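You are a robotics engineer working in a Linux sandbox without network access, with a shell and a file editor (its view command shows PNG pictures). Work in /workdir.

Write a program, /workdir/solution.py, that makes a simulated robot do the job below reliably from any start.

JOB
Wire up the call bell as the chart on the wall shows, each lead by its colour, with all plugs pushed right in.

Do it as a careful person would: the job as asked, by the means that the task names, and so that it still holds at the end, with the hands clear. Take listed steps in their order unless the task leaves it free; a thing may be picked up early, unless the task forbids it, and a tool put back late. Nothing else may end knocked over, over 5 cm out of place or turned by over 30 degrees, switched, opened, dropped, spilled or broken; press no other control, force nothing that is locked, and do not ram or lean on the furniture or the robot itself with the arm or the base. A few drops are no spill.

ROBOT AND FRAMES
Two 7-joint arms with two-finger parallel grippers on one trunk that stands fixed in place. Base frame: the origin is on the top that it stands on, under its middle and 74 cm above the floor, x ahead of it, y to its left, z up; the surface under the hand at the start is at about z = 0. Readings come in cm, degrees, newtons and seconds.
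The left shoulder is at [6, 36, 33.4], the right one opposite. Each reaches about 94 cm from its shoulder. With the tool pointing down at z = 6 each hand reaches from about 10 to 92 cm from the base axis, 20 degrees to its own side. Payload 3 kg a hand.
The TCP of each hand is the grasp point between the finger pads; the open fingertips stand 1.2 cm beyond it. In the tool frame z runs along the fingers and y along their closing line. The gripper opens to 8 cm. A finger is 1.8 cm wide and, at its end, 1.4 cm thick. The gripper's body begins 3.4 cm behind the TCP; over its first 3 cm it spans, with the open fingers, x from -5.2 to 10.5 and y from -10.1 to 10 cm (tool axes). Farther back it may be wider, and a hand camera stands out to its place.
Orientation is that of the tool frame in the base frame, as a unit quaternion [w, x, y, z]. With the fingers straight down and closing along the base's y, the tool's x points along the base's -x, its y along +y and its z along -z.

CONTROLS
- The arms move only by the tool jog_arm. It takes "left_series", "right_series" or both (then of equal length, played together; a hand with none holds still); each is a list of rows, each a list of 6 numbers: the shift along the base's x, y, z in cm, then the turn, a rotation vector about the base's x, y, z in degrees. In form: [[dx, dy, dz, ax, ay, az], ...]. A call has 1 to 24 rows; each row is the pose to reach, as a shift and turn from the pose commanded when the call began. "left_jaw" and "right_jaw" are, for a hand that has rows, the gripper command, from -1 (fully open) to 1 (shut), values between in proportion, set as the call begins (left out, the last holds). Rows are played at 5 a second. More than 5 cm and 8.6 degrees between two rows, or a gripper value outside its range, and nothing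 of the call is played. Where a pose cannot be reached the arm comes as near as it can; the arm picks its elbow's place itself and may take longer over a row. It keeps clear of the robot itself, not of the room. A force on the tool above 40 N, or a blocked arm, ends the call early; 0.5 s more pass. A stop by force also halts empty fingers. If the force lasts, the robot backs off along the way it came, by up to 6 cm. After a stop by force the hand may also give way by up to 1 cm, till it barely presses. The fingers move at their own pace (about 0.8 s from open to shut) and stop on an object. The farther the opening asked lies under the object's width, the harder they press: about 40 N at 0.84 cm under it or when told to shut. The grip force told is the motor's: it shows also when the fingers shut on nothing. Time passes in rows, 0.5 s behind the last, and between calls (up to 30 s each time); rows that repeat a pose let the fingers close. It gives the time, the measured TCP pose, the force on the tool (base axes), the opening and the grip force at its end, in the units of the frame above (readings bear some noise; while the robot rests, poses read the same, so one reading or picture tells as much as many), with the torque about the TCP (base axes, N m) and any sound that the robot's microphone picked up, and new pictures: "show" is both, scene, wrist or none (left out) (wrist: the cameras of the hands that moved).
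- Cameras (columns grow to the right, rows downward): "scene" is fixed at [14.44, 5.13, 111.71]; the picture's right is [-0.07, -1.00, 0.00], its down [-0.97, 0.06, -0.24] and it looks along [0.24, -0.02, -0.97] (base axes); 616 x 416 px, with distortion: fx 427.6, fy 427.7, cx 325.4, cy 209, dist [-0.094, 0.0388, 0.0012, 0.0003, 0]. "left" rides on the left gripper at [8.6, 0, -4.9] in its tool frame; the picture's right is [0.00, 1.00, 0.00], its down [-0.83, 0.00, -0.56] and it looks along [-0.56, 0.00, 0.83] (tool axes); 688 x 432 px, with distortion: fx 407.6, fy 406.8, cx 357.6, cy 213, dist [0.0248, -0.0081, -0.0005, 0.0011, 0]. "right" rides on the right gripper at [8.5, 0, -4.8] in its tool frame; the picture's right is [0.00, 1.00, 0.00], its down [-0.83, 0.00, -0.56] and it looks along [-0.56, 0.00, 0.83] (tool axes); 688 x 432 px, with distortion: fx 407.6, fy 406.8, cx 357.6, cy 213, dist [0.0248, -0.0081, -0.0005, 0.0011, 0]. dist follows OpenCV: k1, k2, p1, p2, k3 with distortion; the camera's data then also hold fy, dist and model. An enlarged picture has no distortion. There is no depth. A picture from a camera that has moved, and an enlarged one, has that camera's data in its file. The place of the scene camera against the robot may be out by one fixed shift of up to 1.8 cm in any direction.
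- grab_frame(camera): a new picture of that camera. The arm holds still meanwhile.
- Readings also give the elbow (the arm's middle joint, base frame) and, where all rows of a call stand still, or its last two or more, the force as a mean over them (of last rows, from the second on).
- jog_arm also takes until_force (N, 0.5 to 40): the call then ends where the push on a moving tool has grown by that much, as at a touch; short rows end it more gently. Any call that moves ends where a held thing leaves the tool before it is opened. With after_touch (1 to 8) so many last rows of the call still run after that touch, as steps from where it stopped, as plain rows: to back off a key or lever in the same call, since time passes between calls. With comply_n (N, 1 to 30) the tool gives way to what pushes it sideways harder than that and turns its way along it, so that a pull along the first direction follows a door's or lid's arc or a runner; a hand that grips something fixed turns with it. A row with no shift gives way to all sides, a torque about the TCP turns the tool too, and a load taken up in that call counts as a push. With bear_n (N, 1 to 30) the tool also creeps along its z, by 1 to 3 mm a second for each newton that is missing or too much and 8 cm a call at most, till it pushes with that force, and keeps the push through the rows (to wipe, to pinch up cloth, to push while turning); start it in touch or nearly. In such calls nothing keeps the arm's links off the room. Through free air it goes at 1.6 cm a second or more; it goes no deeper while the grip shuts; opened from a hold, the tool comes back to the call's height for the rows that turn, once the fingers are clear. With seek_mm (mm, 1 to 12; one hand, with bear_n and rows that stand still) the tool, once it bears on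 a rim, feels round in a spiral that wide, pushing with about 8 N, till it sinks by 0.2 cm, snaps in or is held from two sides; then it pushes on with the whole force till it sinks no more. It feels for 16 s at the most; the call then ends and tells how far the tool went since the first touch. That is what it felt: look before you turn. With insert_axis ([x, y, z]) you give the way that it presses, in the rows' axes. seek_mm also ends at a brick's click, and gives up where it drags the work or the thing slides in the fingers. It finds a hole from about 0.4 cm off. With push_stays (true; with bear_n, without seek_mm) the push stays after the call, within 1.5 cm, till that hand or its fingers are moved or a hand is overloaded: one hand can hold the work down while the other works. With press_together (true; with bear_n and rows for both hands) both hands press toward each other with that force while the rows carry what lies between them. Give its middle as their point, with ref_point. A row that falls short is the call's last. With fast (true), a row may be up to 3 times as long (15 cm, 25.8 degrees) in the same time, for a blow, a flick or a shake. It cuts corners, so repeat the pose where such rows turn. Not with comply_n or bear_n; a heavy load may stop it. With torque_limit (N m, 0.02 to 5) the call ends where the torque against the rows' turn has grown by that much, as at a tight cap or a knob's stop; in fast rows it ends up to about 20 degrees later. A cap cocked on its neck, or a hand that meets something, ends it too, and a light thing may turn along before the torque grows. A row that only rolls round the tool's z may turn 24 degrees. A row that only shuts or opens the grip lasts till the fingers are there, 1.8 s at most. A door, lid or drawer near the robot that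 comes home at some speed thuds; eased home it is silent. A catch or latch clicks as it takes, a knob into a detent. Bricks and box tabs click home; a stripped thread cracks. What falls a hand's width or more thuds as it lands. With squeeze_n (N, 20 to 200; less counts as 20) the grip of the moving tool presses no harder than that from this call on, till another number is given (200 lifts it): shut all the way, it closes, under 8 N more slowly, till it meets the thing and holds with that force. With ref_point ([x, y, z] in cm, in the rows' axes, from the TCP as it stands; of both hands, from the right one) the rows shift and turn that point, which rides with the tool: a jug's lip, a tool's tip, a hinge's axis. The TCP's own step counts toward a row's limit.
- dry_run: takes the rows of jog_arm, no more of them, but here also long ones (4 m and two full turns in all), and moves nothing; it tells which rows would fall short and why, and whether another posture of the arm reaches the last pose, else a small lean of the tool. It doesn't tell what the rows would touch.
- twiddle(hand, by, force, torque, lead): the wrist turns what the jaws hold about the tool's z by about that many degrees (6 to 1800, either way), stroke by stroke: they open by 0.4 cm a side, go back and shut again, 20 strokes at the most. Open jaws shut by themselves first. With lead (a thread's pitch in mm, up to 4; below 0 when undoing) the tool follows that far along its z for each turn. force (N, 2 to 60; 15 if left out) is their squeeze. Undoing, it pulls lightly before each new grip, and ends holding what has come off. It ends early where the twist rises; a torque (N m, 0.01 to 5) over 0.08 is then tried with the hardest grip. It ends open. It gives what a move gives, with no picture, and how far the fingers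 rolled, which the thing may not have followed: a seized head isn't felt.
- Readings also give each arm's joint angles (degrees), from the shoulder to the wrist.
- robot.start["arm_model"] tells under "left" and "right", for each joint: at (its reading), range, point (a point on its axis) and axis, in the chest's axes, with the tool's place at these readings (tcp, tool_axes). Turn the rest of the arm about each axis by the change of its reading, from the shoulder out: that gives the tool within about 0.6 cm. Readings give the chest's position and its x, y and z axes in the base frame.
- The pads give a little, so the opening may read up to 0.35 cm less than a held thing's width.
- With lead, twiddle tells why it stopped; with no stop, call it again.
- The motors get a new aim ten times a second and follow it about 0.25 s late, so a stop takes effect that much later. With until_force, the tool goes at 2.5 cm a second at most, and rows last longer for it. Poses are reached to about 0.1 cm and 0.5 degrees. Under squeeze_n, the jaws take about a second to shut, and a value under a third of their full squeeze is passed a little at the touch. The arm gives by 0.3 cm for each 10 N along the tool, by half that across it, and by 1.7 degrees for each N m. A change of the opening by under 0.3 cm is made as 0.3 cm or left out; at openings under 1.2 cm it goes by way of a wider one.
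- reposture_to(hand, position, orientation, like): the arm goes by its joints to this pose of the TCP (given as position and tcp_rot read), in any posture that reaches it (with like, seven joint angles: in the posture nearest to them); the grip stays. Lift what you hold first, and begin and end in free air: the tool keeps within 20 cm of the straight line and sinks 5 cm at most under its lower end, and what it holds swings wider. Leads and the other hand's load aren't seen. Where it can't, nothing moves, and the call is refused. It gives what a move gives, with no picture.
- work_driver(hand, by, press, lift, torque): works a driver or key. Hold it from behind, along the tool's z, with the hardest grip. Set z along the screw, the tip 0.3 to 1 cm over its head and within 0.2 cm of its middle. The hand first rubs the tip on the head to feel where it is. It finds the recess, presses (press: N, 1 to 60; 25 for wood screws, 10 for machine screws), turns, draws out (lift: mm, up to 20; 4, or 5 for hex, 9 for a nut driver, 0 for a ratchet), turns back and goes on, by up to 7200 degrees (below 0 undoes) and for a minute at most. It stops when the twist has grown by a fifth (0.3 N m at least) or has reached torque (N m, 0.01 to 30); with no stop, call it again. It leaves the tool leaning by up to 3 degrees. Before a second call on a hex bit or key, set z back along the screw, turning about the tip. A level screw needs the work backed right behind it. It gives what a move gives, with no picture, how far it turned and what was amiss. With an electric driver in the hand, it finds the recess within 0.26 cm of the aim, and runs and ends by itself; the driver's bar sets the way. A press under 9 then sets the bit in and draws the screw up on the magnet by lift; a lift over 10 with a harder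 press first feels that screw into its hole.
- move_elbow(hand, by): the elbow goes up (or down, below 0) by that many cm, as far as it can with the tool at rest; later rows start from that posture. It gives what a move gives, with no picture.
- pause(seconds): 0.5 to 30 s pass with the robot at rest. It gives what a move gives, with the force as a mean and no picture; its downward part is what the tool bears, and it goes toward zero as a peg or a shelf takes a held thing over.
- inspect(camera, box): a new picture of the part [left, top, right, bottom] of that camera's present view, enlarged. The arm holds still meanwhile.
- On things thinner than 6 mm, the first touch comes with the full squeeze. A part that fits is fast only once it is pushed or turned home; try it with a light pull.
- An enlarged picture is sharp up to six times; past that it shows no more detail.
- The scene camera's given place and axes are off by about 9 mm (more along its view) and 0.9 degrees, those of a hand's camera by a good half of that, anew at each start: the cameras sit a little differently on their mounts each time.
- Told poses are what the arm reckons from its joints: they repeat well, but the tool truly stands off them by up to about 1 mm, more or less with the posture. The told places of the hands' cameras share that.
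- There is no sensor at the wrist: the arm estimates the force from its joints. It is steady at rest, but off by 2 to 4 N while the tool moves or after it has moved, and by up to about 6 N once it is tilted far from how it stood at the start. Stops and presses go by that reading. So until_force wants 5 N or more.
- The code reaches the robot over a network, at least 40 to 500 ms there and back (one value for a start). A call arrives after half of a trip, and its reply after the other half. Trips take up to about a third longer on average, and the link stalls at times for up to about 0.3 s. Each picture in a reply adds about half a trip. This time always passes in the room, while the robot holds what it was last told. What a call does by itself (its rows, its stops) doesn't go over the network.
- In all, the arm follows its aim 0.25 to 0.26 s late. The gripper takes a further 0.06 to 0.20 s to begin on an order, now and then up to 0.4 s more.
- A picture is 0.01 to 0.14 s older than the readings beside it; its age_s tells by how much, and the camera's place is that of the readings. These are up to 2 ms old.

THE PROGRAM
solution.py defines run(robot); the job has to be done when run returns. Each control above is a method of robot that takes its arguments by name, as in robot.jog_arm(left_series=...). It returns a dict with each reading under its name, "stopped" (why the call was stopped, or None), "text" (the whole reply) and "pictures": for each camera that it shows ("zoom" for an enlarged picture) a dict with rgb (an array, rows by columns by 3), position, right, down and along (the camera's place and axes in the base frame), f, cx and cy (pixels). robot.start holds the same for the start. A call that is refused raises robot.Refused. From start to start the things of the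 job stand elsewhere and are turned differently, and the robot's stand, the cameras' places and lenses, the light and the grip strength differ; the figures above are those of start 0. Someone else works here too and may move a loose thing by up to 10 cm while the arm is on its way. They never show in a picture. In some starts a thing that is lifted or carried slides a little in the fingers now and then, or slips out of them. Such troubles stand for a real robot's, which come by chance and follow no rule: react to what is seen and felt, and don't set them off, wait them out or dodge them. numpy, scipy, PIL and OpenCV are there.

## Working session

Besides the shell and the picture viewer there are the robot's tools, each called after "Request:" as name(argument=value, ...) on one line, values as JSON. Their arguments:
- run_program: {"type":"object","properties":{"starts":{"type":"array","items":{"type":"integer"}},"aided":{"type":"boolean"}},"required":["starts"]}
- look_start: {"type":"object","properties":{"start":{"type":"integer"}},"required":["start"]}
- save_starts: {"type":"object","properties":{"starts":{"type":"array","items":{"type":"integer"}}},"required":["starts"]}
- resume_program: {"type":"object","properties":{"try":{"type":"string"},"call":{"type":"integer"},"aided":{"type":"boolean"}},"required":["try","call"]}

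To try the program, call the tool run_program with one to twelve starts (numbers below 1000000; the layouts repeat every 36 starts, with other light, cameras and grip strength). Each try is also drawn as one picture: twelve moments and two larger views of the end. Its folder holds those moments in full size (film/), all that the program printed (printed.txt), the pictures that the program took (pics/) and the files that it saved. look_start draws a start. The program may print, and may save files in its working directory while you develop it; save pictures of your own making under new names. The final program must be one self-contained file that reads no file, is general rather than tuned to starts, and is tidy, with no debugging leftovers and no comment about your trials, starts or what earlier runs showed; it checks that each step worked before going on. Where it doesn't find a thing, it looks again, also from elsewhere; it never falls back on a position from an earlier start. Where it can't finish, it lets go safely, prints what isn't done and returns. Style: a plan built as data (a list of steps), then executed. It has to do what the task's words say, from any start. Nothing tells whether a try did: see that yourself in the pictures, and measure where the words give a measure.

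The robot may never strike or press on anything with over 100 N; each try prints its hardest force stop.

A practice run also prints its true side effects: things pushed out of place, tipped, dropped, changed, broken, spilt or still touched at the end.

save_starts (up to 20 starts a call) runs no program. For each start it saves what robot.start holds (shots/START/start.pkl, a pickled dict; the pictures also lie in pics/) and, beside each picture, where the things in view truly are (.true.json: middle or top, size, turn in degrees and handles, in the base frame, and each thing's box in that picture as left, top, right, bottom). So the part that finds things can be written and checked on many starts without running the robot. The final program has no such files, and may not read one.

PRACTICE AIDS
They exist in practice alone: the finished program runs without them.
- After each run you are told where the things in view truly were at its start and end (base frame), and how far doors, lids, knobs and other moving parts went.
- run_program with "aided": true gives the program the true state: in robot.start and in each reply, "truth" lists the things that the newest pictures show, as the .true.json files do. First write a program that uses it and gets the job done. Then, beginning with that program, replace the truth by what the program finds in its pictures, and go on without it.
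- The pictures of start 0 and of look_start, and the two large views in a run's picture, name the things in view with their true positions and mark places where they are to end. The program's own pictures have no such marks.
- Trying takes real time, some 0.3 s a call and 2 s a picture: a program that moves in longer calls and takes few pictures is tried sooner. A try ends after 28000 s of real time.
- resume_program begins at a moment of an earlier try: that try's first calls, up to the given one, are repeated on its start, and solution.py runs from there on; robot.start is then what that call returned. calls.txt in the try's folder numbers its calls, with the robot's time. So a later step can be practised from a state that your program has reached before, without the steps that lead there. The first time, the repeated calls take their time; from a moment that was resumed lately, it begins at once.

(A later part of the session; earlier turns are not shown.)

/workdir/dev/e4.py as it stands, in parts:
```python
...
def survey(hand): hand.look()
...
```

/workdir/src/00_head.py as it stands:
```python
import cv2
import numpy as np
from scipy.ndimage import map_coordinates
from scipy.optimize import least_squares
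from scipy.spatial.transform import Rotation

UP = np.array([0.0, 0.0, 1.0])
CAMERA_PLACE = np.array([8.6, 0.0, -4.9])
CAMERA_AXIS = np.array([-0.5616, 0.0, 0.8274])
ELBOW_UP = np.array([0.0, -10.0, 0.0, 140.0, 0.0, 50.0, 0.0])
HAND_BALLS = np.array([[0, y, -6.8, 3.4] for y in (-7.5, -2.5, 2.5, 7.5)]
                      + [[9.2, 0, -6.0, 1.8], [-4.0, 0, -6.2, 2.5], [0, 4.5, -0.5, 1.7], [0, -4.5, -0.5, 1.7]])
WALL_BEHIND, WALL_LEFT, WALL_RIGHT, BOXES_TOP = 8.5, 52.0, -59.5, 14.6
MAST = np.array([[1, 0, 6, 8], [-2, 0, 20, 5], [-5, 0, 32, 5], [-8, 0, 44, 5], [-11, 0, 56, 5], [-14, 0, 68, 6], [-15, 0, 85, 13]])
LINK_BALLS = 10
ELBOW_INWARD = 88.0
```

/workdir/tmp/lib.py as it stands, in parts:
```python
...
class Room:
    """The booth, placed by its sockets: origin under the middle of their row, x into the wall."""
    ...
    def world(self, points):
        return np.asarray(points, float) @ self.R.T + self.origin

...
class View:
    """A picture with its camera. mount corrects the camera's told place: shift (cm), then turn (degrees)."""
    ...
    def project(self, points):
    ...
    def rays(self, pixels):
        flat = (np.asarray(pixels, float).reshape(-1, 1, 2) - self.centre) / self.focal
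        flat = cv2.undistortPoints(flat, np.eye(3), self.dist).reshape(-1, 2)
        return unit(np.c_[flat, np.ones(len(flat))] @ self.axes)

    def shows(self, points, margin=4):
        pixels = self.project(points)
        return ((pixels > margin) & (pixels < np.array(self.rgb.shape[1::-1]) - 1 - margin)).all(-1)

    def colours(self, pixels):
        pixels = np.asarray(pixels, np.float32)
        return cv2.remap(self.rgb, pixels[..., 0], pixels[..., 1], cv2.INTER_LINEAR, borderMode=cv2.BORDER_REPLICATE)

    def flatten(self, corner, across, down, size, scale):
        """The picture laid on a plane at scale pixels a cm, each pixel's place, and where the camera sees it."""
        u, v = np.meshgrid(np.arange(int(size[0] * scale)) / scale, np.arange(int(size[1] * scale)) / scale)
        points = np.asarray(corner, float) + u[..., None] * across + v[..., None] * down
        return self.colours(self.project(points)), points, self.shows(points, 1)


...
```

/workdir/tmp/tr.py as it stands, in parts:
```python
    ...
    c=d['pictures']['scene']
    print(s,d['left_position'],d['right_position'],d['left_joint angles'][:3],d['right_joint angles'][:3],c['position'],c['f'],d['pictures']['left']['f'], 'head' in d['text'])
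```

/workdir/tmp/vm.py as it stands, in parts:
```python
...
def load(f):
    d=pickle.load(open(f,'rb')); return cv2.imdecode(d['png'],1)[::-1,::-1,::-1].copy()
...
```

```bash
cd /workdir; cat src/30_view.py src/40_hand.py dev/rec.py dev/e4.py; cat tmp/t3.py; cat tmp/vm.py tmp/fake.py
```

```text
# ---------------------------------------------------------------- pictures

class View:
    """A picture with its camera. mount corrects the camera's told place: shift (cm), then turn (degrees)."""

    def __init__(self, picture, mount=np.zeros(6)):
        self.picture = picture
        self.rgb = picture["rgb"].astype(np.float32)
        u, _, v = np.linalg.svd(np.array([picture["right"], picture["down"], picture["along"]], float))
        self.told = np.array(picture["position"], float), u @ v
        self.focal = np.array([picture["f"], picture.get("fy", picture["f"])], float)
        self.centre = np.array([picture["cx"], picture["cy"]], float)
        self.dist = np.array(picture.get("dist", np.zeros(5)), float)
        self.remount(mount)

    def remount(self, mount):
        place, axes = self.told
        self.eye, self.axes = place + mount[:3] @ axes, rotmat(mount[3:]) @ axes
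        return self

    def project(self, points):
        local = (np.asarray(points, float) - self.eye) @ self.axes.T
        depth = np.maximum(local[..., 2], 1e-3)
        x, y = np.clip(local[..., 0] / depth, -1.6, 1.6), np.clip(local[..., 1] / depth, -1.6, 1.6)
        k1, k2, p1, p2, k3 = self.dist
        r2 = x * x + y * y
        radial = 1 + r2 * (k1 + r2 * (k2 + r2 * k3))
        bent = np.stack([x * radial + 2 * p1 * x * y + p2 * (r2 + 2 * x * x),
                         y * radial + p1 * (r2 + 2 * y * y) + 2 * p2 * x * y], -1)
        return bent * self.focal + self.centre

    def rays(self, pixels):
        flat = (np.asarray(pixels, float).reshape(-1, 1, 2) - self.centre) / self.focal
        flat = cv2.undistortPoints(flat, np.eye(3), self.dist).reshape(-1, 2)
        return unit(np.c_[flat, np.ones(len(flat))] @ self.axes)

    def shows(self, points, margin=4):
        pixels = self.project(points)
        return ((pixels > margin) & (pixels < np.array(self.rgb.shape[1::-1]) - 1 - margin)).all(-1)

    def colours(self, pixels):
        pixels = np.asarray(pixels, np.float32)
        return cv2.remap(self.rgb, pixels[..., 0], pixels[..., 1], cv2.INTER_LINEAR, borderMode=cv2.BORDER_REPLICATE)

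    def flatten(self, corner, across, down, size, scale):
        """The picture laid on a plane at scale pixels a cm, each pixel's place, and where the camera sees it."""
        u, v = np.meshgrid(np.arange(int(size[0] * scale)) / scale, np.arange(int(size[1] * scale)) / scale)
        points = np.asarray(corner, float) + u[..., None] * across + v[..., None] * down
        return self.colours(self.project(points)), points, self.shows(points, 1)


# ---------------------------------------------------------------- hands

class Setback(Exception):
    """A step did not work; it may work when tried afresh."""


class Hand:
    def __init__(self, rig, side):
        self.rig, self.side, self.sign = rig, side, 1 if side == "left" else -1
        self.arm = Linkage(rig.robot.start, side)
        self.mount = np.zeros(6)
        self.rest = Pose([28, 37 * self.sign, 60], attitude())
        self.ready = Pose([34, 0, 32], attitude())

    @property
    def other(self):
        return self.rig.hands["right" if self.side == "left" else "left"]

    def reading(self, name):
        return np.array(self.rig.state[f"{self.side}_{name}"], float)

    @property
    def pose(self):
        return Pose(self.reading("position"), Rotation.from_quat(np.roll(self.reading("tcp_rot"), -1)).as_matrix())

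    @property
    def joints(self):
        return self.reading("joint angles")

    def look(self, around=None, width=None):
        """A new picture; enlarged so that it spans width cm about the point around, if that is given."""
        if around is None:
            reply = self.rig.call("grab_frame", camera=self.side)
        else:
            view = self.expected_view()
            size = np.array(view.rgb.shape[1::-1], float)
            half = size / 2 * np.clip(width * view.focal[0] / np.linalg.norm(around - view.eye) / size[0], 1 / 6, 1)
            middle = np.clip(view.project(around), half, size - half)
            box = [int(round(v)) for v in np.r_[middle - half, middle + half]]
            reply = self.rig.call("inspect", camera=self.side, box=box)
        return View(next(iter(reply["pictures"].values())), self.mount)

    def expected_view(self):
        """The camera as it stands now, without taking a picture."""
        start = self.rig.robot.start
        then = Pose(start[f"{self.side}_position"],
                    Rotation.from_quat(np.roll(start[f"{self.side}_tcp_rot"], -1)).as_matrix())
        picture, now = dict(start["pictures"][self.side]), self.pose
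        moved = now.R @ then.R.T
        picture["position"] = now.p + moved @ (picture["position"] - then.p)
        for name in ("right", "down", "along"):
            picture[name] = moved @ picture[name]
        return View(picture, self.mount)

    def jog(self, *poses, step=3.0, opening=None, settle=2, **options):
        """Straight moves through poses. Returns the reply of the last call."""
        rows, here = [], self.pose
        for goal in poses:
            shift, angle = here.gap(goal)
            count = int(max(shift / step, angle / 6)) + 1
            rows += [here.towards(goal, i / count) for i in range(1, count + 1)]
            here = goal
        rows += [here] * settle
        if opening is not None:
            options[f"{self.side}_jaw"] = float(np.clip(1 - opening / 4, -1, 1))
        base = self.pose
        for first in range(0, len(rows), 24):
            part = rows[first:first + 24]
            series = [[*map(float, row.p - base.p), *map(float, rotvec(row.R @ base.R.T))] for row in part]
            reply = self.rig.call("jog_arm", **{f"{self.side}_series": series}, **options)
            if reply["stopped"]:
                break
            base = part[-1]
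        return reply

    def move(self, *poses, **options):
        """A jog that has to arrive."""
        reply = self.jog(*poses, **options)
        shift, angle = self.pose.gap(poses[-1])
        if reply["stopped"] or shift > 0.6 or angle > 2.5:
            raise Setback(f"the {self.side} hand did not get to its place ({reply['stopped'] or 'out of reach'})")

    def set_jaws(self, opening):
        self.rig.call("jog_arm", **{f"{self.side}_series": [[0.0] * 6] * 3,
                                    f"{self.side}_jaw": float(np.clip(1 - opening / 4, -1, 1))})

    def room_for(self, track, low=False):
        """How comfortable a run of postures is: above 0 it keeps off joint limits, the room and the other arm."""
        others, worst = self.other.arm.balls(self.other.joints), np.inf
        for q in track:
            balls = self.arm.balls(q)
            free = min(self.rig.room.clearance(balls[:LINK_BALLS] if low else balls), separation(balls, others) - 2)
            worst = min(worst, self.arm.slack(q) - 3, 6 * free)
        return worst

    def best_posture(self, first, then=(), low=False):
        """A comfortable posture at first, for jogging on through then: its comfort and itself, or None."""
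        def merit(comfort, q):
            return min(comfort, 20) - 0.03 * np.abs(q - self.joints).max() - 0.05 * abs(q[0] - ELBOW_INWARD)

        best = (-np.inf, -np.inf, None)
        starts = [(self.room_for([q], low), q) for q in self.arm.postures(first)]
        for comfort, q in sorted(starts, key=lambda start: -merit(*start)):
            if comfort > 0 and merit(comfort, q) > best[0]:
                track = self.arm.follow(q, then)
                comfort = self.room_for(track, low) if track else -np.inf
                if comfort > 0 and merit(comfort, q) > best[0]:
                    best = (merit(comfort, q), comfort, q)
        return best[1:]

    def swing(self, goal, q=None):
        """Through free air to goal by the joints, by way of the ready pose where the direct way is tight."""
        if q is None:
            q = self.best_posture(goal)[1]
        if q is None:
            raise Setback(f"the {self.side} arm has no posture for {np.round(goal.p)}")
        now = self.joints
        routes = [[q]] + [[via, q] for via in self.arm.postures(self.ready)[::2] if self.room_for([via]) > 0]
        for route in sorted(routes, key=lambda route: np.linalg.norm(np.diff([now] + route, axis=0), axis=1).sum()):
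            legs = [np.linspace(a, b, int(np.abs(b - a).max() / 4) + 2)[1:] for a, b in zip([now] + route, route)]
            if self.room_for(np.vstack(legs)) > min(0.0, self.room_for([now]) - 1):
                break
        else:
            raise Setback(f"the {self.side} arm has no free way to {np.round(goal.p)}")
        for posture in route:
            pose = goal if posture is q else self.ready
            quat = np.roll(Rotation.from_matrix(pose.R).as_quat(), 1)
            reply = self.rig.call("reposture_to", hand=self.side, position=pose.p.tolist(),
                                  orientation=quat.tolist(), like=posture.tolist())
            if reply["stopped"]:
                raise Setback(f"the {self.side} arm was stopped ({reply['stopped']})")
        self.move(goal)

    def park(self):
        if self.pose.gap(self.rest)[0] > 2:
            upright = [q for q in self.arm.postures(self.rest) if self.room_for([q]) > 0]
            self.swing(self.rest, min(upright, key=lambda q: abs(q[0]) + abs(q[2])) if upright else None)


class Rig:
    """The robot with its latest readings."""

    def __init__(self, robot):
        self.robot, self.state, self.room = robot, robot.start, Room()
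        self.hands = {side: Hand(self, side) for side in ("left", "right")}

    def call(self, name, **arguments):
        try:
            reply = getattr(self.robot, name)(**arguments)
        except self.robot.Refused as why:
            raise Setback(f"{name} was refused: {why}")
        if "left_position" in reply:
            self.state = reply
        return reply


# ---- development recorder
import pickle, os, sys, time
_N = [0]
_call = Rig.call
def _logged(self, name, **k):
    r = _call(self, name, **k)
    _N[0] += 1
    h = k.get('hand') or k.get('camera') or ('left' if 'left_series' in k else 'right')
    if h not in ('left', 'right'): h = 'left'
    if name not in ('grab_frame', 'inspect'):
        ex = {a: b for a, b in k.items() if not a.endswith('series') and a not in ('hand', 'position', 'orientation', 'like')}
        print(f"#{_N[0]} t={r.get('time')} {name} {h} {len(k.get(h + '_series', []))} {ex} -> p={r.get(h + '_position')} F={r.get(h + '_force')} o={r.get(h + '_opening')} g={r.get(h + '_grip_force')} q={np.round(r.get(h + '_joint angles', [0])).astype(int).tolist()}",
              ('DEV %.0f' % np.abs(np.array(k['like']) - r[h + '_joint angles']).max()) if 'like' in k else '', r.get('stopped') or '')
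        extra = [l for l in r['text'].split('\n') if not l.startswith(('time', 'left_', 'right_', 'chest', 'head')) and 'joints allow' not in l]
        if extra: print('     ', extra)
    for c, p in (r.get('pictures') or {}).items():
        f = sys._getframe(1); tags = []
        while f and len(tags) < 4:
            tags.append(f.f_code.co_name); f = f.f_back
        tag = [t for t in tags if t not in ('look', '<listcomp>', '<genexpr>')][0]
        q = dict(p); q['png'] = cv2.imencode('.png', p['rgb'])[1]; del q['rgb']
        q['state'] = {a: b for a, b in r.items() if a != 'pictures'}; q['side'] = h
        q['mount'] = self.hands[h].mount.copy(); q['room'] = (self.room.origin, self.room.yaw)
        pickle.dump(q, open(f'v{_N[0]:04d}_{h[0]}_{tag}.pkl', 'wb'))
        print(f"#{_N[0]} picture {h} {tag}")
    return r
Rig.call = _logged
def run(robot):
    rig = Rig(robot)
    for hand in rig.hands.values():
        hand.move(Pose([38, hand.pose.p[1], 36], attitude()))
    for hand in rig.hands.values():
        hand.park()
    for hand in rig.hands.values():
        s = -hand.sign
        for y, d, yaw, tilt in [(14, 34, 0, 0), (16, 28, 35, 10), (8, 28, -30, 10), (2, 21, 0, 25), (20, 21, 0, 25)]:
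            hand.swing(camera_pose([50, 2.5 + s * y, 5], d, s * yaw, tilt))
            survey(hand)
        hand.swing(Pose([26, 2.5 + s * 14, 24], attitude(0, 0)))
        over(hand)
        if hand.side == 'left':
            hand.swing(Pose([35, -2, 46], attitude(0, 36)))
            chart(hand)
        hand.park()
def survey(hand): hand.look()
def over(hand): hand.look()
def chart(hand): hand.look()
import sys,glob; sys.path.insert(0,'dev')
from cam import *
from scipy.optimize import least_squares
from scipy.spatial.transform import Rotation as Rot
from scipy.ndimage import map_coordinates
d='runs/006_start0/'
S0={'12V':(30.4,4.7),'POWER':(19.1,4.9),'BOSS':(13.5,4.9),'CASH':(9,4.9),'SALES':(4.4,4.9),'HALL':(-.25,4.9),'L1':(-7.7,5.3),'L2':(-11.9,5.3),'L3':(-16.1,5.3),'L4':(-20.4,5.3),'L5':(-24.8,5.3)}
def sample(c,P,g):
    uv=c.proj(P.reshape(-1,3)); return map_coordinates(g,[uv[:,1],uv[:,0]],order=1,cval=np.nan).reshape(P.shape[:-1])
def ring(c,y,z):
    g=c.rgb.astype(np.float32).mean(2)
    s=np.arange(-2.6,2.6,0.05); Y,Z=np.meshgrid(y+s,z+s)
    im=sample(c,np.stack([Y*0+50.5,Y,Z],-1),g)
    if np.isnan(im).any(): return
    t=np.arange(-1.2,1.21,0.05); r=np.hypot(*np.meshgrid(t,t)); best=(0,)
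    for a,b,h in((1,.7,.1),(.25,1,.25)):
        T=np.where(r<.35,h,np.where(r<.9,b,a)).astype(np.float32)
        m=cv2.matchTemplate(im.astype(np.float32),T,cv2.TM_CCOEFF_NORMED); i,j=np.unravel_index(m.argmax(),m.shape)
        best=max(best,(m.max(),y+s[j+24],z+s[i+24]))
    if best[0]<.75: return
    _,y,z=best
    an=np.linspace(0,2*np.pi,48,endpoint=False); rr=np.arange(.6,1.2,.02)
    for it in range(2):
        P=np.stack([np.full((48,len(rr)),50.5),y+np.cos(an)[:,None]*rr,z+np.sin(an)[:,None]*rr],-1)
        v=sample(c,P,g); gr=np.diff(v,axis=1); gr*=np.sign(gr.sum()); w=np.clip(gr-0.3*gr.max(1,keepdims=True),0,None)+1e-9
        e=(w*(rr[1:]-.01)).sum(1)/w.sum(1)
        A=np.c_[np.ones(48),np.cos(an),np.sin(an),np.cos(2*an),np.sin(2*an)]
        k=least_squares(lambda k:A@k-e,[.9,0,0,0,0],loss='cauchy',f_scale=.02).x; y+=k[1]; z+=k[2]
    return c.proj([50.5,y,z])[0],k[0]
obs=[]
for f in sorted(glob.glob(d+'v*.pkl'))[:12]:
    p=pickle.load(open(f,'rb')); c=Cam(p); h='left' if 'left' in f else 'right'
    for i,(n,(y,z)) in enumerate(S0.items()):
        r=ring(c,y,z)
        if r: obs.append((h,c,i,r[0],f[-14:],r[1]))
    tp,TQ=p['poses'][h]
    print(f,len(obs),np.round((c.pos-tp)@TQ,2),np.round(c.R@TQ,3).ravel())
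def corr(c,x):
    import copy; k=copy.copy(c); k.pos=c.pos+x[:3]@c.R; k.R=Rot.from_rotvec(np.radians(x[3:])).as_matrix()@c.R; return k
def res(x):
    H={'left':x[:6],'right':x[6:12]}; P=x[12:].reshape(-1,3)
    return np.r_[np.concatenate([corr(c,H[h]).proj(P[i])[0]-uv for h,c,i,uv,*_ in obs]),x[:12]*0.5]
x0=np.r_[np.zeros(12),np.array([[50.5,y,z] for y,z in S0.values()]).ravel()]
r=least_squares(res,x0); print(np.round(r.x[:12],2)); P=r.x[12:].reshape(-1,3); print(np.round(P,2)); print(np.round(np.diff(P[:,1]),2)); e=r.fun[:-12].reshape(-1,2); print(e.std())
for f in sorted(set(o[4] for o in obs)):
    m=np.array([o[4]==f for o in obs]); print(f,m.sum(),np.round(e[m].mean(0),2),np.round(e[m].std(0),2),np.mean([o[5] for o in obs if o[4]==f]))
np.save('tmp/he0.npy',r.x)
import cv2,pickle,numpy as np,sys
def load(f):
    d=pickle.load(open(f,'rb')); return cv2.imdecode(d['png'],1)[::-1,::-1,::-1].copy()
out=sys.argv[1]; cols=int(sys.argv[2]); sc=float(sys.argv[3]); ims=[]
for f in sys.argv[4:]:
    im=cv2.resize(load(f),(int(688*sc),int(432*sc)),interpolation=cv2.INTER_AREA)
    cv2.putText(im,f.split('/')[-2].split('_')[-1][5:]+' '+f.split('/')[-1][:-4],(5,int(432*sc)-6),0,0.45,(255,0,255),1)
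    ims.append(im)
while len(ims)%cols: ims.append(np.zeros_like(ims[0]))
cv2.imwrite(out,np.vstack([np.hstack(ims[i:i+cols]) for i in range(0,len(ims),cols)]))
import sys,pickle,numpy as np,os
src=open('solution.py').read(); G={}; exec(src,G)
class Fake:
    class Refused(Exception): pass
    def __init__(s,n):
        s.start=pickle.load(open(f'/workdir/shots/{n}/start.pkl','rb')); s.st=dict(s.start); s.A={h:G['Linkage'](s.start,h) for h in('left','right')}
    def set(s,h,q):
        p=s.A[h].chain(np.array(q))[0]; s.st=dict(s.st); s.st['pictures']={}
        s.st[h+'_position']=np.round(p.p,2).tolist(); s.st[h+'_tcp_rot']=np.roll(G['Rotation'].from_matrix(p.R).as_quat(),1); s.st[h+'_joint angles']=q; return s.st
    def reposture_to(s,hand,position,orientation,like): return s.set(hand,like)
    def jog_arm(s,**k):
        h='left' if 'left_series' in k else 'right'; q=np.array(s.st[h+'_joint angles']); p=s.A[h].chain(q)[0]
        return s.set(h,s.A[h].follow(q,[G['Pose'](p.p+r[:3],G['rotmat'](r[3:])@p.R) for r in k[h+'_series']])[-1])
    def grab_frame(s,camera):
        r=dict(s.st); r['pictures']={camera:s.start['pictures'][camera]}; return r
os.chdir('tmp'); os.makedirs('f',exist_ok=True); os.chdir('f')
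for n in sys.argv[1:]: G['run'](Fake(int(n)))
```

```bash
cd /workdir; ls runs/007_start0 runs/007_start4 shots/0 shots/0/pics; python tmp/vm.py tmp/m.png 3 0.75 runs/007_start4/v*_l_*.pkl runs/007_start4/v*r_over.pkl; cat shots/4/pics/*scene.true.json | head -60
```

```text
runs/007_start0:
calls.txt
film
film.png
pics
printed.txt
solution.py
v0009_l_survey.pkl
v0012_l_survey.pkl
v0015_l_survey.pkl
v0018_l_survey.pkl
v0021_l_survey.pkl
v0024_l_over.pkl
v0027_l_chart.pkl
v0032_r_survey.pkl
v0035_r_survey.pkl
v0038_r_survey.pkl
v0041_r_survey.pkl
v0044_r_survey.pkl
v0047_r_over.pkl

runs/007_start4:
calls.txt
film
film.png
pics
printed.txt
solution.py
v0009_l_survey.pkl
v0012_l_survey.pkl
v0015_l_survey.pkl
v0018_l_survey.pkl
v0021_l_survey.pkl
v0024_l_over.pkl
v0027_l_chart.pkl
v0032_r_survey.pkl
v0035_r_survey.pkl
v0038_r_survey.pkl
v0041_r_survey.pkl
v0044_r_survey.pkl
v0047_r_over.pkl

shots/0:
pics
start.pkl

shots/0/pics:
000_left.json
000_left.png
000_left.true.json
000_right.json
000_right.png
000_right.true.json
000_scene.json
000_scene.png
000_scene.true.json
{"time_s": 0.0, "things": [{"name": "black lead", "centre": [30.3, 21.8, 0.9], "corners": [[40.2, 21.9, 1.3], [37.9, 28.3, 1.3], [23.0, 21.5, 0.8], [24.0, 17.5, 0.8]], "top_z": 1.3, "box": [247, 194, 276, 255]}, {"name": "black plug", "centre": [40.0, 29.1, 1.3], "size": [1.4, 1.4, 5.0], "yaw": -69.0, "tilt": 90, "foot_top_z": [0.6, 2.0], "box": [248, 177, 253, 194]}, {"name": "black plug", "centre": [42.3, 22.7, 1.3], "size": [1.4, 1.4, 5.0], "yaw": -69.0, "tilt": 90, "foot_top_z": [0.6, 2.0], "box": [271, 177, 277, 194]}, {"name": "green lead", "centre": [25.3, 15.0, 1.0], "corners": [[34.6, 11.4, 1.3], [34.6, 18.3, 1.4], [18.2, 17.3, 0.9], [17.9, 13.3, 0.8]], "top_z": 1.4, "box": [258, 216, 301, 279]},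 {"name": "green plug", "centre": [37.9, 18.2, 1.3], "size": [1.4, 1.4, 7.0], "yaw": -92.0, "tilt": 88, "foot_top_z": [0.4, 2.2], "box": [277, 194, 288, 216]}, {"name": "green plug", "centre": [37.9, 11.4, 1.3], "size": [1.4, 1.4, 7.0], "yaw": -90.0, "tilt": 90, "foot_top_z": [0.6, 2.0], "box": [300, 202, 311, 224]}, {"name": "red lead", "centre": [23.2, 0.7, 0.8], "corners": [[32.3, -0.2, 1.4], [32.0, 6.3, 1.3], [16.5, 1.8, 0.4], [16.6, -3.3, 0.3]], "top_z": 1.4, "box": [307, 239, 338, 306]}, {"name": "red plug", "centre": [35.1, 7.3, 1.3], "size": [1.4, 1.4, 7.0], "yaw": -73.0, "tilt": 90, "foot_top_z": [0.5, 2.1], "box": [313, 214, 318, 239]}, {"name": "red plug", "centre": [35.5, 0.7, 1.3], "size": [1.4, 1.4, 7.0], "yaw": -74.0, "tilt": 89, "foot_top_z": [0.5, 2.2], "box": [335, 222, 341, 246]}, {"name": "yellow lead", "centre": [23.7, -5.1, 0.8], "corners": [[33.0, -3.5, 1.3], [17.4, -1.7, 0.7], [16.3, -6.3, 0.7], [32.6, -9.9, 1.3]], "top_z": 1.3, "box": [323, 247, 371, 310]}, {"name": "yellow plug", "centre": [36.3, -3.8, 1.3], "size": [1.4, 1.4, 7.0], "yaw": -95.0, "tilt": 90, "foot_top_z": [0.6, 2.0], "box": [348, 225, 360, 248]}, {"name": "yellow plug", "centre": [35.8, -10.6, 1.3], "size": [1.4, 1.4, 7.0], "yaw": -103.0, "tilt": 90, "foot_top_z": [0.6, 2.0], "box": [370, 236, 384, 257]}, {"name": "blue lead", "centre": [20.1, -16.9, 0.7], "corners": [[30.0, -14.6, 1.3], [13.3, -13.9, 0.3], [12.9, -18.9, 0.3], [28.9, -20.8, 1.3]], "top_z": 1.3, "box": [360, 272, 405, 339]}, {"name": "blue plug", "centre": [33.3, -14.6, 1.3], "size": [1.4, 1.4, 7.0], "yaw": -91.0, "tilt": 90, "foot_top_z": [0.5, 2.1], "box": [383, 248, 393, 272]}, {"name": "blue plug", "centre": [32.2, -21.2, 1.3], "size": [1.4, 1.4, 7.0], "yaw": -98.0, "tilt": 90, "foot_top_z": [0.6, 2.0], "box":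 [404, 266, 413, 284]}]}
```

View /workdir/tmp/m.png

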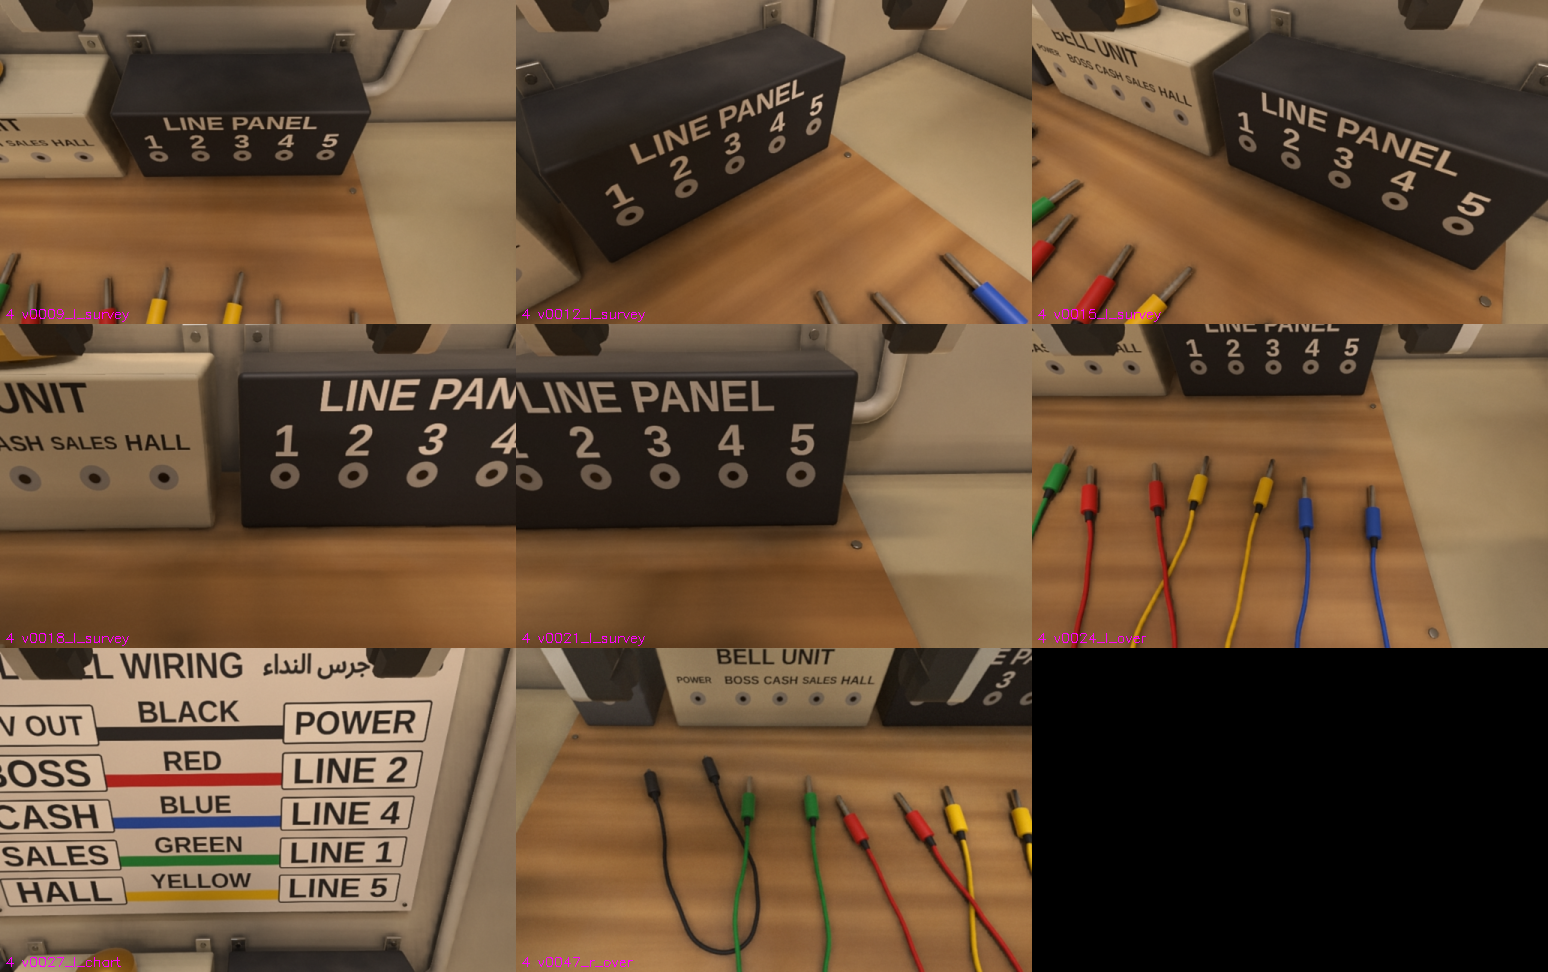

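```bash
cd /workdir; cat > src/50_sockets.py <<'EOF'


# ---------------------------------------------------------------- sockets

def ring_pattern(radius, face):
    """Grey values of a socket seen from the front, radius pixels wide, on a face of that brightness."""
    span = np.arange(-round(1.3 * radius), round(1.3 * radius) + 1)
    r = np.hypot(*np.meshgrid(span, span)) / radius
    return cv2.GaussianBlur(np.where(r < 0.38, 0.12, np.where(r < 1, 0.7, face)).astype(np.float32), (0, 0), 0.07 * radius)


def ring_middle(view, room, guess, radius=RING_RADIUS):
    """The exact middle of the ring near guess, on the upright plane through guess. None if it is not round."""
    angles = np.linspace(0, 2 * np.pi, 48, endpoint=False)
    spokes = np.outer(np.cos(angles), room.left) + np.outer(np.sin(angles), UP)
    steps = np.arange(0.66, 1.3, 0.02) * radius
    terms = np.c_[np.ones(48), np.cos(angles), np.sin(angles), np.cos(2 * angles), np.sin(2 * angles)]
    for _ in range(3):
        points = guess + spokes[:, None] * steps[:, None]
        if not view.shows(points, 1).all():
            return None
        slope = np.diff(view.colours(view.project(points)).mean(2), axis=1)
        slope *= np.sign(slope.sum())
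        weight = np.clip(slope - 0.3 * slope.max(1, keepdims=True), 0, None) + 1e-9
        edge = weight @ (steps[1:] + steps[:-1]) / 2 / weight.sum(1)
        fit = least_squares(lambda k: terms @ k - edge, [radius, 0, 0, 0, 0], loss="cauchy", f_scale=0.02)
        guess = guess + fit.x[1] * room.left + fit.x[2] * UP
    return guess if np.percentile(np.abs(fit.fun), 70) < 0.04 else None


def find_rings(view, room):
    """Pixels of all socket rings in a picture."""
    grey, points, seen = view.flatten(room.world([0, 50, 14]), -room.left, -UP, (100, 18), 10)
    grey, peaks = grey.mean(2), []
    for radius in RING_RADIUS * np.array([0.75, 0.87, 1.0, 1.15, 1.32]):
        for face in (1.0, 0.2):
            pattern = ring_pattern(10 * radius, face)
            edge = len(pattern) // 2
            score = np.pad(cv2.matchTemplate(grey, pattern, cv2.TM_CCOEFF_NORMED), edge) * seen
            tops = (score > 0.72) & (score == cv2.dilate(score, np.ones((9, 9))))
            peaks += [(score[i, j], radius, points[i, j]) for i, j in zip(*np.nonzero(tops))]
    taken, pixels = [], []
    for _, radius, point in sorted(peaks, key=lambda peak: -peak[0]):
        if all(np.linalg.norm(point - other) > 1.5 for other in taken):
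            taken.append(point)
            middle = ring_middle(view, room, point, radius)
            if middle is not None:
                pixels.append(view.project(middle))
    return np.reshape(pixels, (-1, 2))
EOF
sed -i 's/^ELBOW_INWARD = 88.0/ELBOW_INWARD = 88.0\nRING_RADIUS = 0.92/' src/00_head.py
cat > tmp/ld.py <<'EOF'
import sys,glob,pickle,json,os,time
exec(''.join(open(f).read() for f in sorted(glob.glob('/workdir/src/*.py'))))
def loadv(f,mount=None):
    d=pickle.load(open(f,'rb')); d['rgb']=cv2.imdecode(d['png'],1)
    v=View(d,d['mount'] if mount is None else mount); v.side=d['side']; v.state=d['state']; v.file=f; return v
def save(f,rgb): cv2.imwrite(f,np.clip(rgb,0,255).astype(np.uint8)[...,::-1])
np.set_printoptions(precision=2,suppress=True,linewidth=200)
EOF
cat > tmp/s1.py <<'EOF'
exec(open('/workdir/tmp/ld.py').read())
for n in (0,4,19,25):
    print('start',n)
    for f in sorted(glob.glob(f'runs/007_start{n}/v*survey.pkl')):
        v=loadv(f); t=time.time(); px=find_rings(v,Room())
        if len(px)==0: print(f[-18:],'none'); continue
        r=v.rays(px); P=v.eye+r*((5.03-v.eye[2])/r[:,2])[:,None]; P=P[np.argsort(-P[:,1])]
        print(f[-18:-11],'%.2f'%(time.time()-t),' '.join('(%.1f %.1f)'%tuple(p[:2]) for p in P))
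EOF
python tmp/s1.py
```

```text
start 0
v0009_l 0.14 (50.4 14.0) (50.4 9.4) (50.3 4.8) (50.3 0.3) (50.3 -7.8) (50.3 -12.4) (50.3 -17.0) (55.1 -18.2) (50.3 -21.5) (50.3 -26.1) (51.9 -27.3)
v0012_l 0.11 (50.1 0.5) (50.1 -7.6) (50.1 -12.2) (50.1 -16.8) (50.1 -21.4) (56.3 -22.3) (50.1 -25.9) (52.0 -28.8)
v0015_l 0.13 (50.7 30.9) (50.7 19.6) (50.7 14.0) (50.6 9.4) (50.6 4.8) (50.6 0.2) (50.6 -8.0) (50.5 -12.5) (50.5 -17.1) (57.3 -17.7) (50.5 -21.7)
v0018_l 0.09 (50.3 13.8) (50.2 9.2) (50.2 4.7) (50.2 0.1) (50.2 -8.0) (50.2 -12.6)
v0021_l 0.10 (50.2 -7.7) (50.2 -12.3) (50.2 -16.9) (50.1 -21.5) (50.1 -26.0) (54.7 -28.1)
v0032_r 0.12 (52.6 33.0) (50.7 30.3) (50.6 19.7) (50.6 14.4) (50.6 10.1) (50.6 5.8) (50.5 1.4) (50.5 -6.3) (50.5 -10.6)
v0035_r 0.10 (52.7 34.9) (50.5 30.4) (50.5 19.9) (50.4 14.6) (50.4 10.3) (50.4 6.0) (50.4 1.7)
v0038_r 0.14 (50.9 19.4) (50.9 14.1) (50.8 9.8) (50.8 5.5) (50.8 1.2) (50.7 -6.5) (50.7 -10.8) (50.6 -15.1) (50.6 -19.4) (50.6 -23.7) (56.9 -27.6)
v0041_r 0.11 (50.9 19.2) (50.9 13.9) (50.8 9.6) (50.8 5.4) (50.8 1.1) (50.7 -6.5) (50.7 -10.7)
v0044_r 0.09 (50.9 30.5) (50.8 20.0) (50.7 14.8) (50.7 10.5) (50.7 6.3)
start 4
v0009_l 0.12 (50.7 11.5) (50.8 6.8) (50.9 -1.5) (51.0 -6.1) (56.2 -10.5) (51.0 -10.8) (51.1 -15.6) (51.1 -20.2) (52.9 -21.0)
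v0012_l 0.12 (51.2 -1.6) (51.2 -6.4) (51.3 -11.2) (53.4 -12.2) (58.4 -14.6) (51.3 -15.9) (51.4 -20.7) (53.6 -23.0)
v0015_l 0.13 (50.4 26.8) (50.5 21.1) (50.5 16.4) (50.6 11.7) (50.6 7.0) (50.8 -1.4) (50.8 -6.2) (50.9 -10.9) (50.9 -15.7) (51.0 -20.5) (53.3 -21.1)
v0018_l 0.11 (51.1 16.3) (51.2 11.5) (51.3 6.6) (51.5 -2.1) (51.6 -7.1) (51.7 -12.1) (56.7 -15.3) (51.8 -17.1) (77.7 -28.4)
v0021_l 0.09 (51.2 -5.4) (56.4 -8.4) (51.3 -10.3) (51.4 -15.2) (51.5 -20.1) (57.0 -20.8)
v0032_r 0.11 (52.3 39.4) (50.4 36.0) (50.4 24.7) (50.4 19.1) (50.4 14.5) (50.4 10.0) (50.4 5.4) (50.4 -2.7) (50.4 -7.2)
v0035_r 0.11 (52.7 41.5) (50.3 35.9) (50.4 24.6) (50.4 19.0) (50.4 14.4) (50.4 9.8) (50.4 5.2)
v0038_r 0.13 (50.3 24.9) (50.3 19.3) (50.3 14.7) (50.4 10.1) (50.4 5.5) (50.4 -2.6) (50.4 -7.2) (50.4 -11.7) (50.4 -16.2) (50.4 -20.7) (52.5 -25.7)
v0041_r 0.10 (50.4 19.5) (50.4 14.8) (50.4 10.2) (50.4 5.5) (50.4 -2.7) (50.4 -7.3) (50.4 -11.9) (54.8 -15.8)
v0044_r 0.09 (56.1 41.8) (50.4 35.9) (50.4 24.5) (50.4 18.9) (50.4 14.3) (50.4 9.7)
start 19
v0009_l 0.12 (50.4 9.7) (50.3 5.2) (50.3 -2.8) (50.3 -7.3) (55.0 -11.7) (51.8 -11.8) (50.3 -11.8) (50.3 -16.3) (50.2 -20.8) (51.8 -21.5)
v0012_l 0.10 (50.1 -2.5) (50.1 -7.0) (50.1 -11.5) (56.2 -14.8) (50.1 -16.0) (50.1 -20.5) (52.0 -22.7)
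v0015_l 0.14 (50.6 18.6) (50.5 14.1) (50.5 9.6) (50.5 5.1) (50.4 -2.8) (50.3 -7.3) (56.7 -10.4) (50.3 -11.8) (50.3 -16.3) (50.2 -20.8) (52.2 -21.4)
v0018_l 0.10 (50.1 14.2) (50.1 9.8) (50.1 5.3) (50.0 -2.6) (50.0 -7.1) (49.9 -11.5) (54.1 -14.3) (49.9 -16.0)
v0021_l 0.09 (50.1 -2.8) (50.1 -7.3) (50.1 -11.7) (50.0 -16.2) (50.0 -20.6) (54.4 -21.3)
v0032_r 0.10 (52.9 38.7) (50.9 35.4) (50.9 24.3) (50.9 18.7) (51.0 14.1) (51.0 9.6) (51.0 5.0) (51.0 -3.2) (51.0 -7.8)
v0035_r 0.09 (53.6 41.6) (51.1 35.9) (51.1 24.7) (51.1 19.1) (51.1 14.5) (51.1 9.9) (51.1 5.3)
v0038_r 0.12 (50.7 24.3) (50.8 18.7) (50.8 14.0) (50.8 9.4) (50.8 4.8) (50.8 -3.4) (50.8 -8.1) (50.8 -12.8) (50.8 -17.5) (50.8 -22.2) (53.0 -27.4)
v0041_r 0.10 (51.2 19.3) (51.2 14.7) (51.2 10.0) (51.2 5.3) (51.2 -3.1) (51.2 -7.8) (51.3 -12.6)
v0044_r 0.09 (57.3 41.7) (51.2 35.7) (51.2 24.3) (51.2 18.6) (51.2 13.9) (51.3 9.1)
start 25
v0009_l 0.11 (50.8 10.1) (50.8 5.5) (50.8 -2.7) (50.8 -7.3) (50.8 -11.9) (50.8 -16.5) (50.8 -21.1) (52.5 -21.9)
v0012_l 0.11 (50.5 -2.6) (50.5 -7.2) (50.5 -11.9) (52.5 -13.0) (50.5 -16.6) (50.5 -21.2) (52.6 -23.5)
v0015_l 0.11 (51.0 25.1) (51.0 19.5) (51.0 14.9) (51.0 10.2) (51.0 5.6) (51.0 -2.6) (51.0 -7.3) (51.0 -11.9) (51.0 -16.6) (51.0 -21.2) (53.2 -21.9)
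v0018_l 0.09 (50.8 14.7) (50.8 10.1) (50.8 5.3) (50.8 -3.0) (50.8 -7.7) (50.8 -12.5)
v0021_l 0.09 (50.9 -2.2) (50.9 -6.9) (50.9 -11.6) (50.9 -16.3) (50.9 -21.0) (55.9 -21.9)
v0032_r 0.11 (52.6 37.9) (50.7 34.7) (50.7 23.8) (50.8 18.3) (50.8 13.8) (50.8 9.3) (50.8 4.8) (50.8 -3.3) (50.8 -7.9)
v0035_r 0.10 (53.5 40.4) (51.1 35.0) (51.1 24.1) (51.1 18.6) (51.1 14.1) (51.1 9.6) (51.1 5.1)
v0038_r 0.12 (50.5 23.8) (50.5 18.3) (50.5 13.8) (50.5 9.3) (50.5 4.7) (50.5 -3.4) (50.5 -7.9) (50.5 -12.5) (50.5 -17.1) (50.5 -21.7) (52.7 -26.8)
v0041_r 0.10 (50.9 18.5) (50.9 14.0) (50.9 9.5) (51.0 5.0) (51.0 -3.2) (51.0 -7.8) (51.0 -12.4)
v0044_r 0.08 (56.6 40.5) (50.9 35.0) (51.0 24.0) (51.0 18.4) (51.0 13.8) (51.0 9.2)
```

```bash
cd /workdir; cat > tmp/s2.py <<'EOF'
exec(open('/workdir/tmp/ld.py').read())
ims=[]
for n in range(36):
    s=pickle.load(open(f'shots/{n}/start.pkl','rb'))
    T=json.load(open(f'shots/{n}/pics/000_scene.true.json'))['things']
    P=[t for t in T if 'plug' in t['name']]
    v=View(s['pictures']['scene'])
    im,_,_=v.flatten([62,65,0.6],np.array([0,-1.,0]),np.array([-1.,0,0]),(130,50),3)
    cv2.putText(im,str(n),(2,14),0,0.5,(255,0,255),2); cv2.line(im,(195,0),(195,150),(0,255,255),1); ims.append(im)
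    print(n,len(P),'%.1f'%np.mean([t['centre'][1] for t in P]),[t['tilt'] for t in P if t['tilt']<87], np.round(s['left_position']),np.round(s['right_position']),np.round(s['left_elbow'][1]),np.round(s['right_elbow'][1]))
save('tmp/m.png',np.vstack([np.hstack(ims[i:i+4]) for i in range(0,36,4)]))
EOF
python tmp/s2.py
```

```text
0 10 -0.8 [] [50. 24. 27.] [ 50. -24.  30.] 35.0 -35.0
1 10 1.2 [] [53. 19. 29.] [ 45. -19.  34.] 34.0 -46.0
2 10 0.3 [] [53. 17. 33.] [ 46. -17.  34.] 34.0 -44.0
3 10 -0.0 [] [49. 27. 28.] [ 44. -21.  34.] 35.0 -46.0
4 10 3.9 [] [46. 34. 26.] [ 47. -10.  27.] 36.0 -33.0
5 10 -1.3 [] [47. 23. 31.] [ 51. -24.  26.] 35.0 -34.0
6 10 0.6 [] [51. 22. 26.] [ 45. -18.  24.] 34.0 -35.0
7 10 -1.1 [] [50. 27. 28.] [ 49. -22.  26.] 35.0 -32.0
8 10 -0.0 [] [50. 22. 33.] [ 46. -16.  24.] 35.0 -34.0
9 9 -1.9 [] [52. 20. 25.] [ 53. -27.  24.] 33.0 -35.0
10 10 2.4 [] [51. 20. 26.] [ 44. -21.  33.] 33.0 -46.0
11 10 -0.7 [] [50. 24. 30.] [ 47. -22.  32.] 35.0 -41.0
12 10 -0.3 [] [53. 25. 29.] [ 46. -16.  32.] 35.0 -42.0
13 10 -1.2 [] [46. 15. 24.] [ 43. -22.  34.] 34.0 -45.0
14 10 0.6 [] [52. 23. 24.] [ 46. -15.  24.] 34.0 -34.0
15 10 -0.8 [] [49. 27. 29.] [ 53. -27.  25.] 36.0 -35.0
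16 10 0.1 [] [46. 16. 24.] [ 51. -23.  29.] 34.0 -35.0
17 10 -1.2 [] [50. 25. 28.] [ 52. -22.  29.] 35.0 -35.0
18 10 -0.8 [] [52. 27. 27.] [ 49. -20.  28.] 35.0 -32.0
19 10 5.9 [] [44. 29. 34.] [ 47. -10.  31.] 36.0 -34.0
20 10 -0.7 [] [53. 19. 29.] [ 53. -19.  30.] 34.0 -34.0
21 10 -0.9 [] [50. 25. 26.] [ 46. -15.  24.] 34.0 -34.0
22 10 -0.7 [] [52. 20. 25.] [ 53. -17.  29.] 33.0 -34.0
23 10 0.9 [] [53. 19. 26.] [ 53. -17.  29.] 33.0 -34.0
24 10 -0.2 [] [53. 17. 30.] [ 53. -17.  31.] 33.0 -34.0
25 6 16.8 [] [50. 25. 29.] [ 47. -13.  27.] 35.0 -34.0
26 10 -2.8 [] [49. 27. 23.] [ 46. -17.  31.] 35.0 -43.0
27 10 0.4 [] [52. 21. 26.] [ 47. -25.  31.] 34.0 -35.0
28 10 0.4 [] [51. 24. 26.] [ 43. -22.  24.] 34.0 -35.0
29 10 5.9 [] [49. 30. 34.] [ 47. -12.  24.] 35.0 -33.0
30 10 -0.2 [] [53. 27. 31.] [ 49. -21.  32.] 35.0 -35.0
31 10 0.8 [] [44. 21. 24.] [ 50. -23.  34.] 35.0 -35.0
32 10 0.4 [] [53. 18. 27.] [ 49. -16.  34.] 34.0 -35.0
33 10 -0.0 [] [52. 23. 27.] [ 44. -20.  33.] 35.0 -46.0
34 10 -1.5 [] [50. 26. 31.] [ 52. -22.  27.] 35.0 -34.0
35 10 0.4 [] [51. 23. 28.] [ 52. -17.  29.] 35.0 -34.0
```

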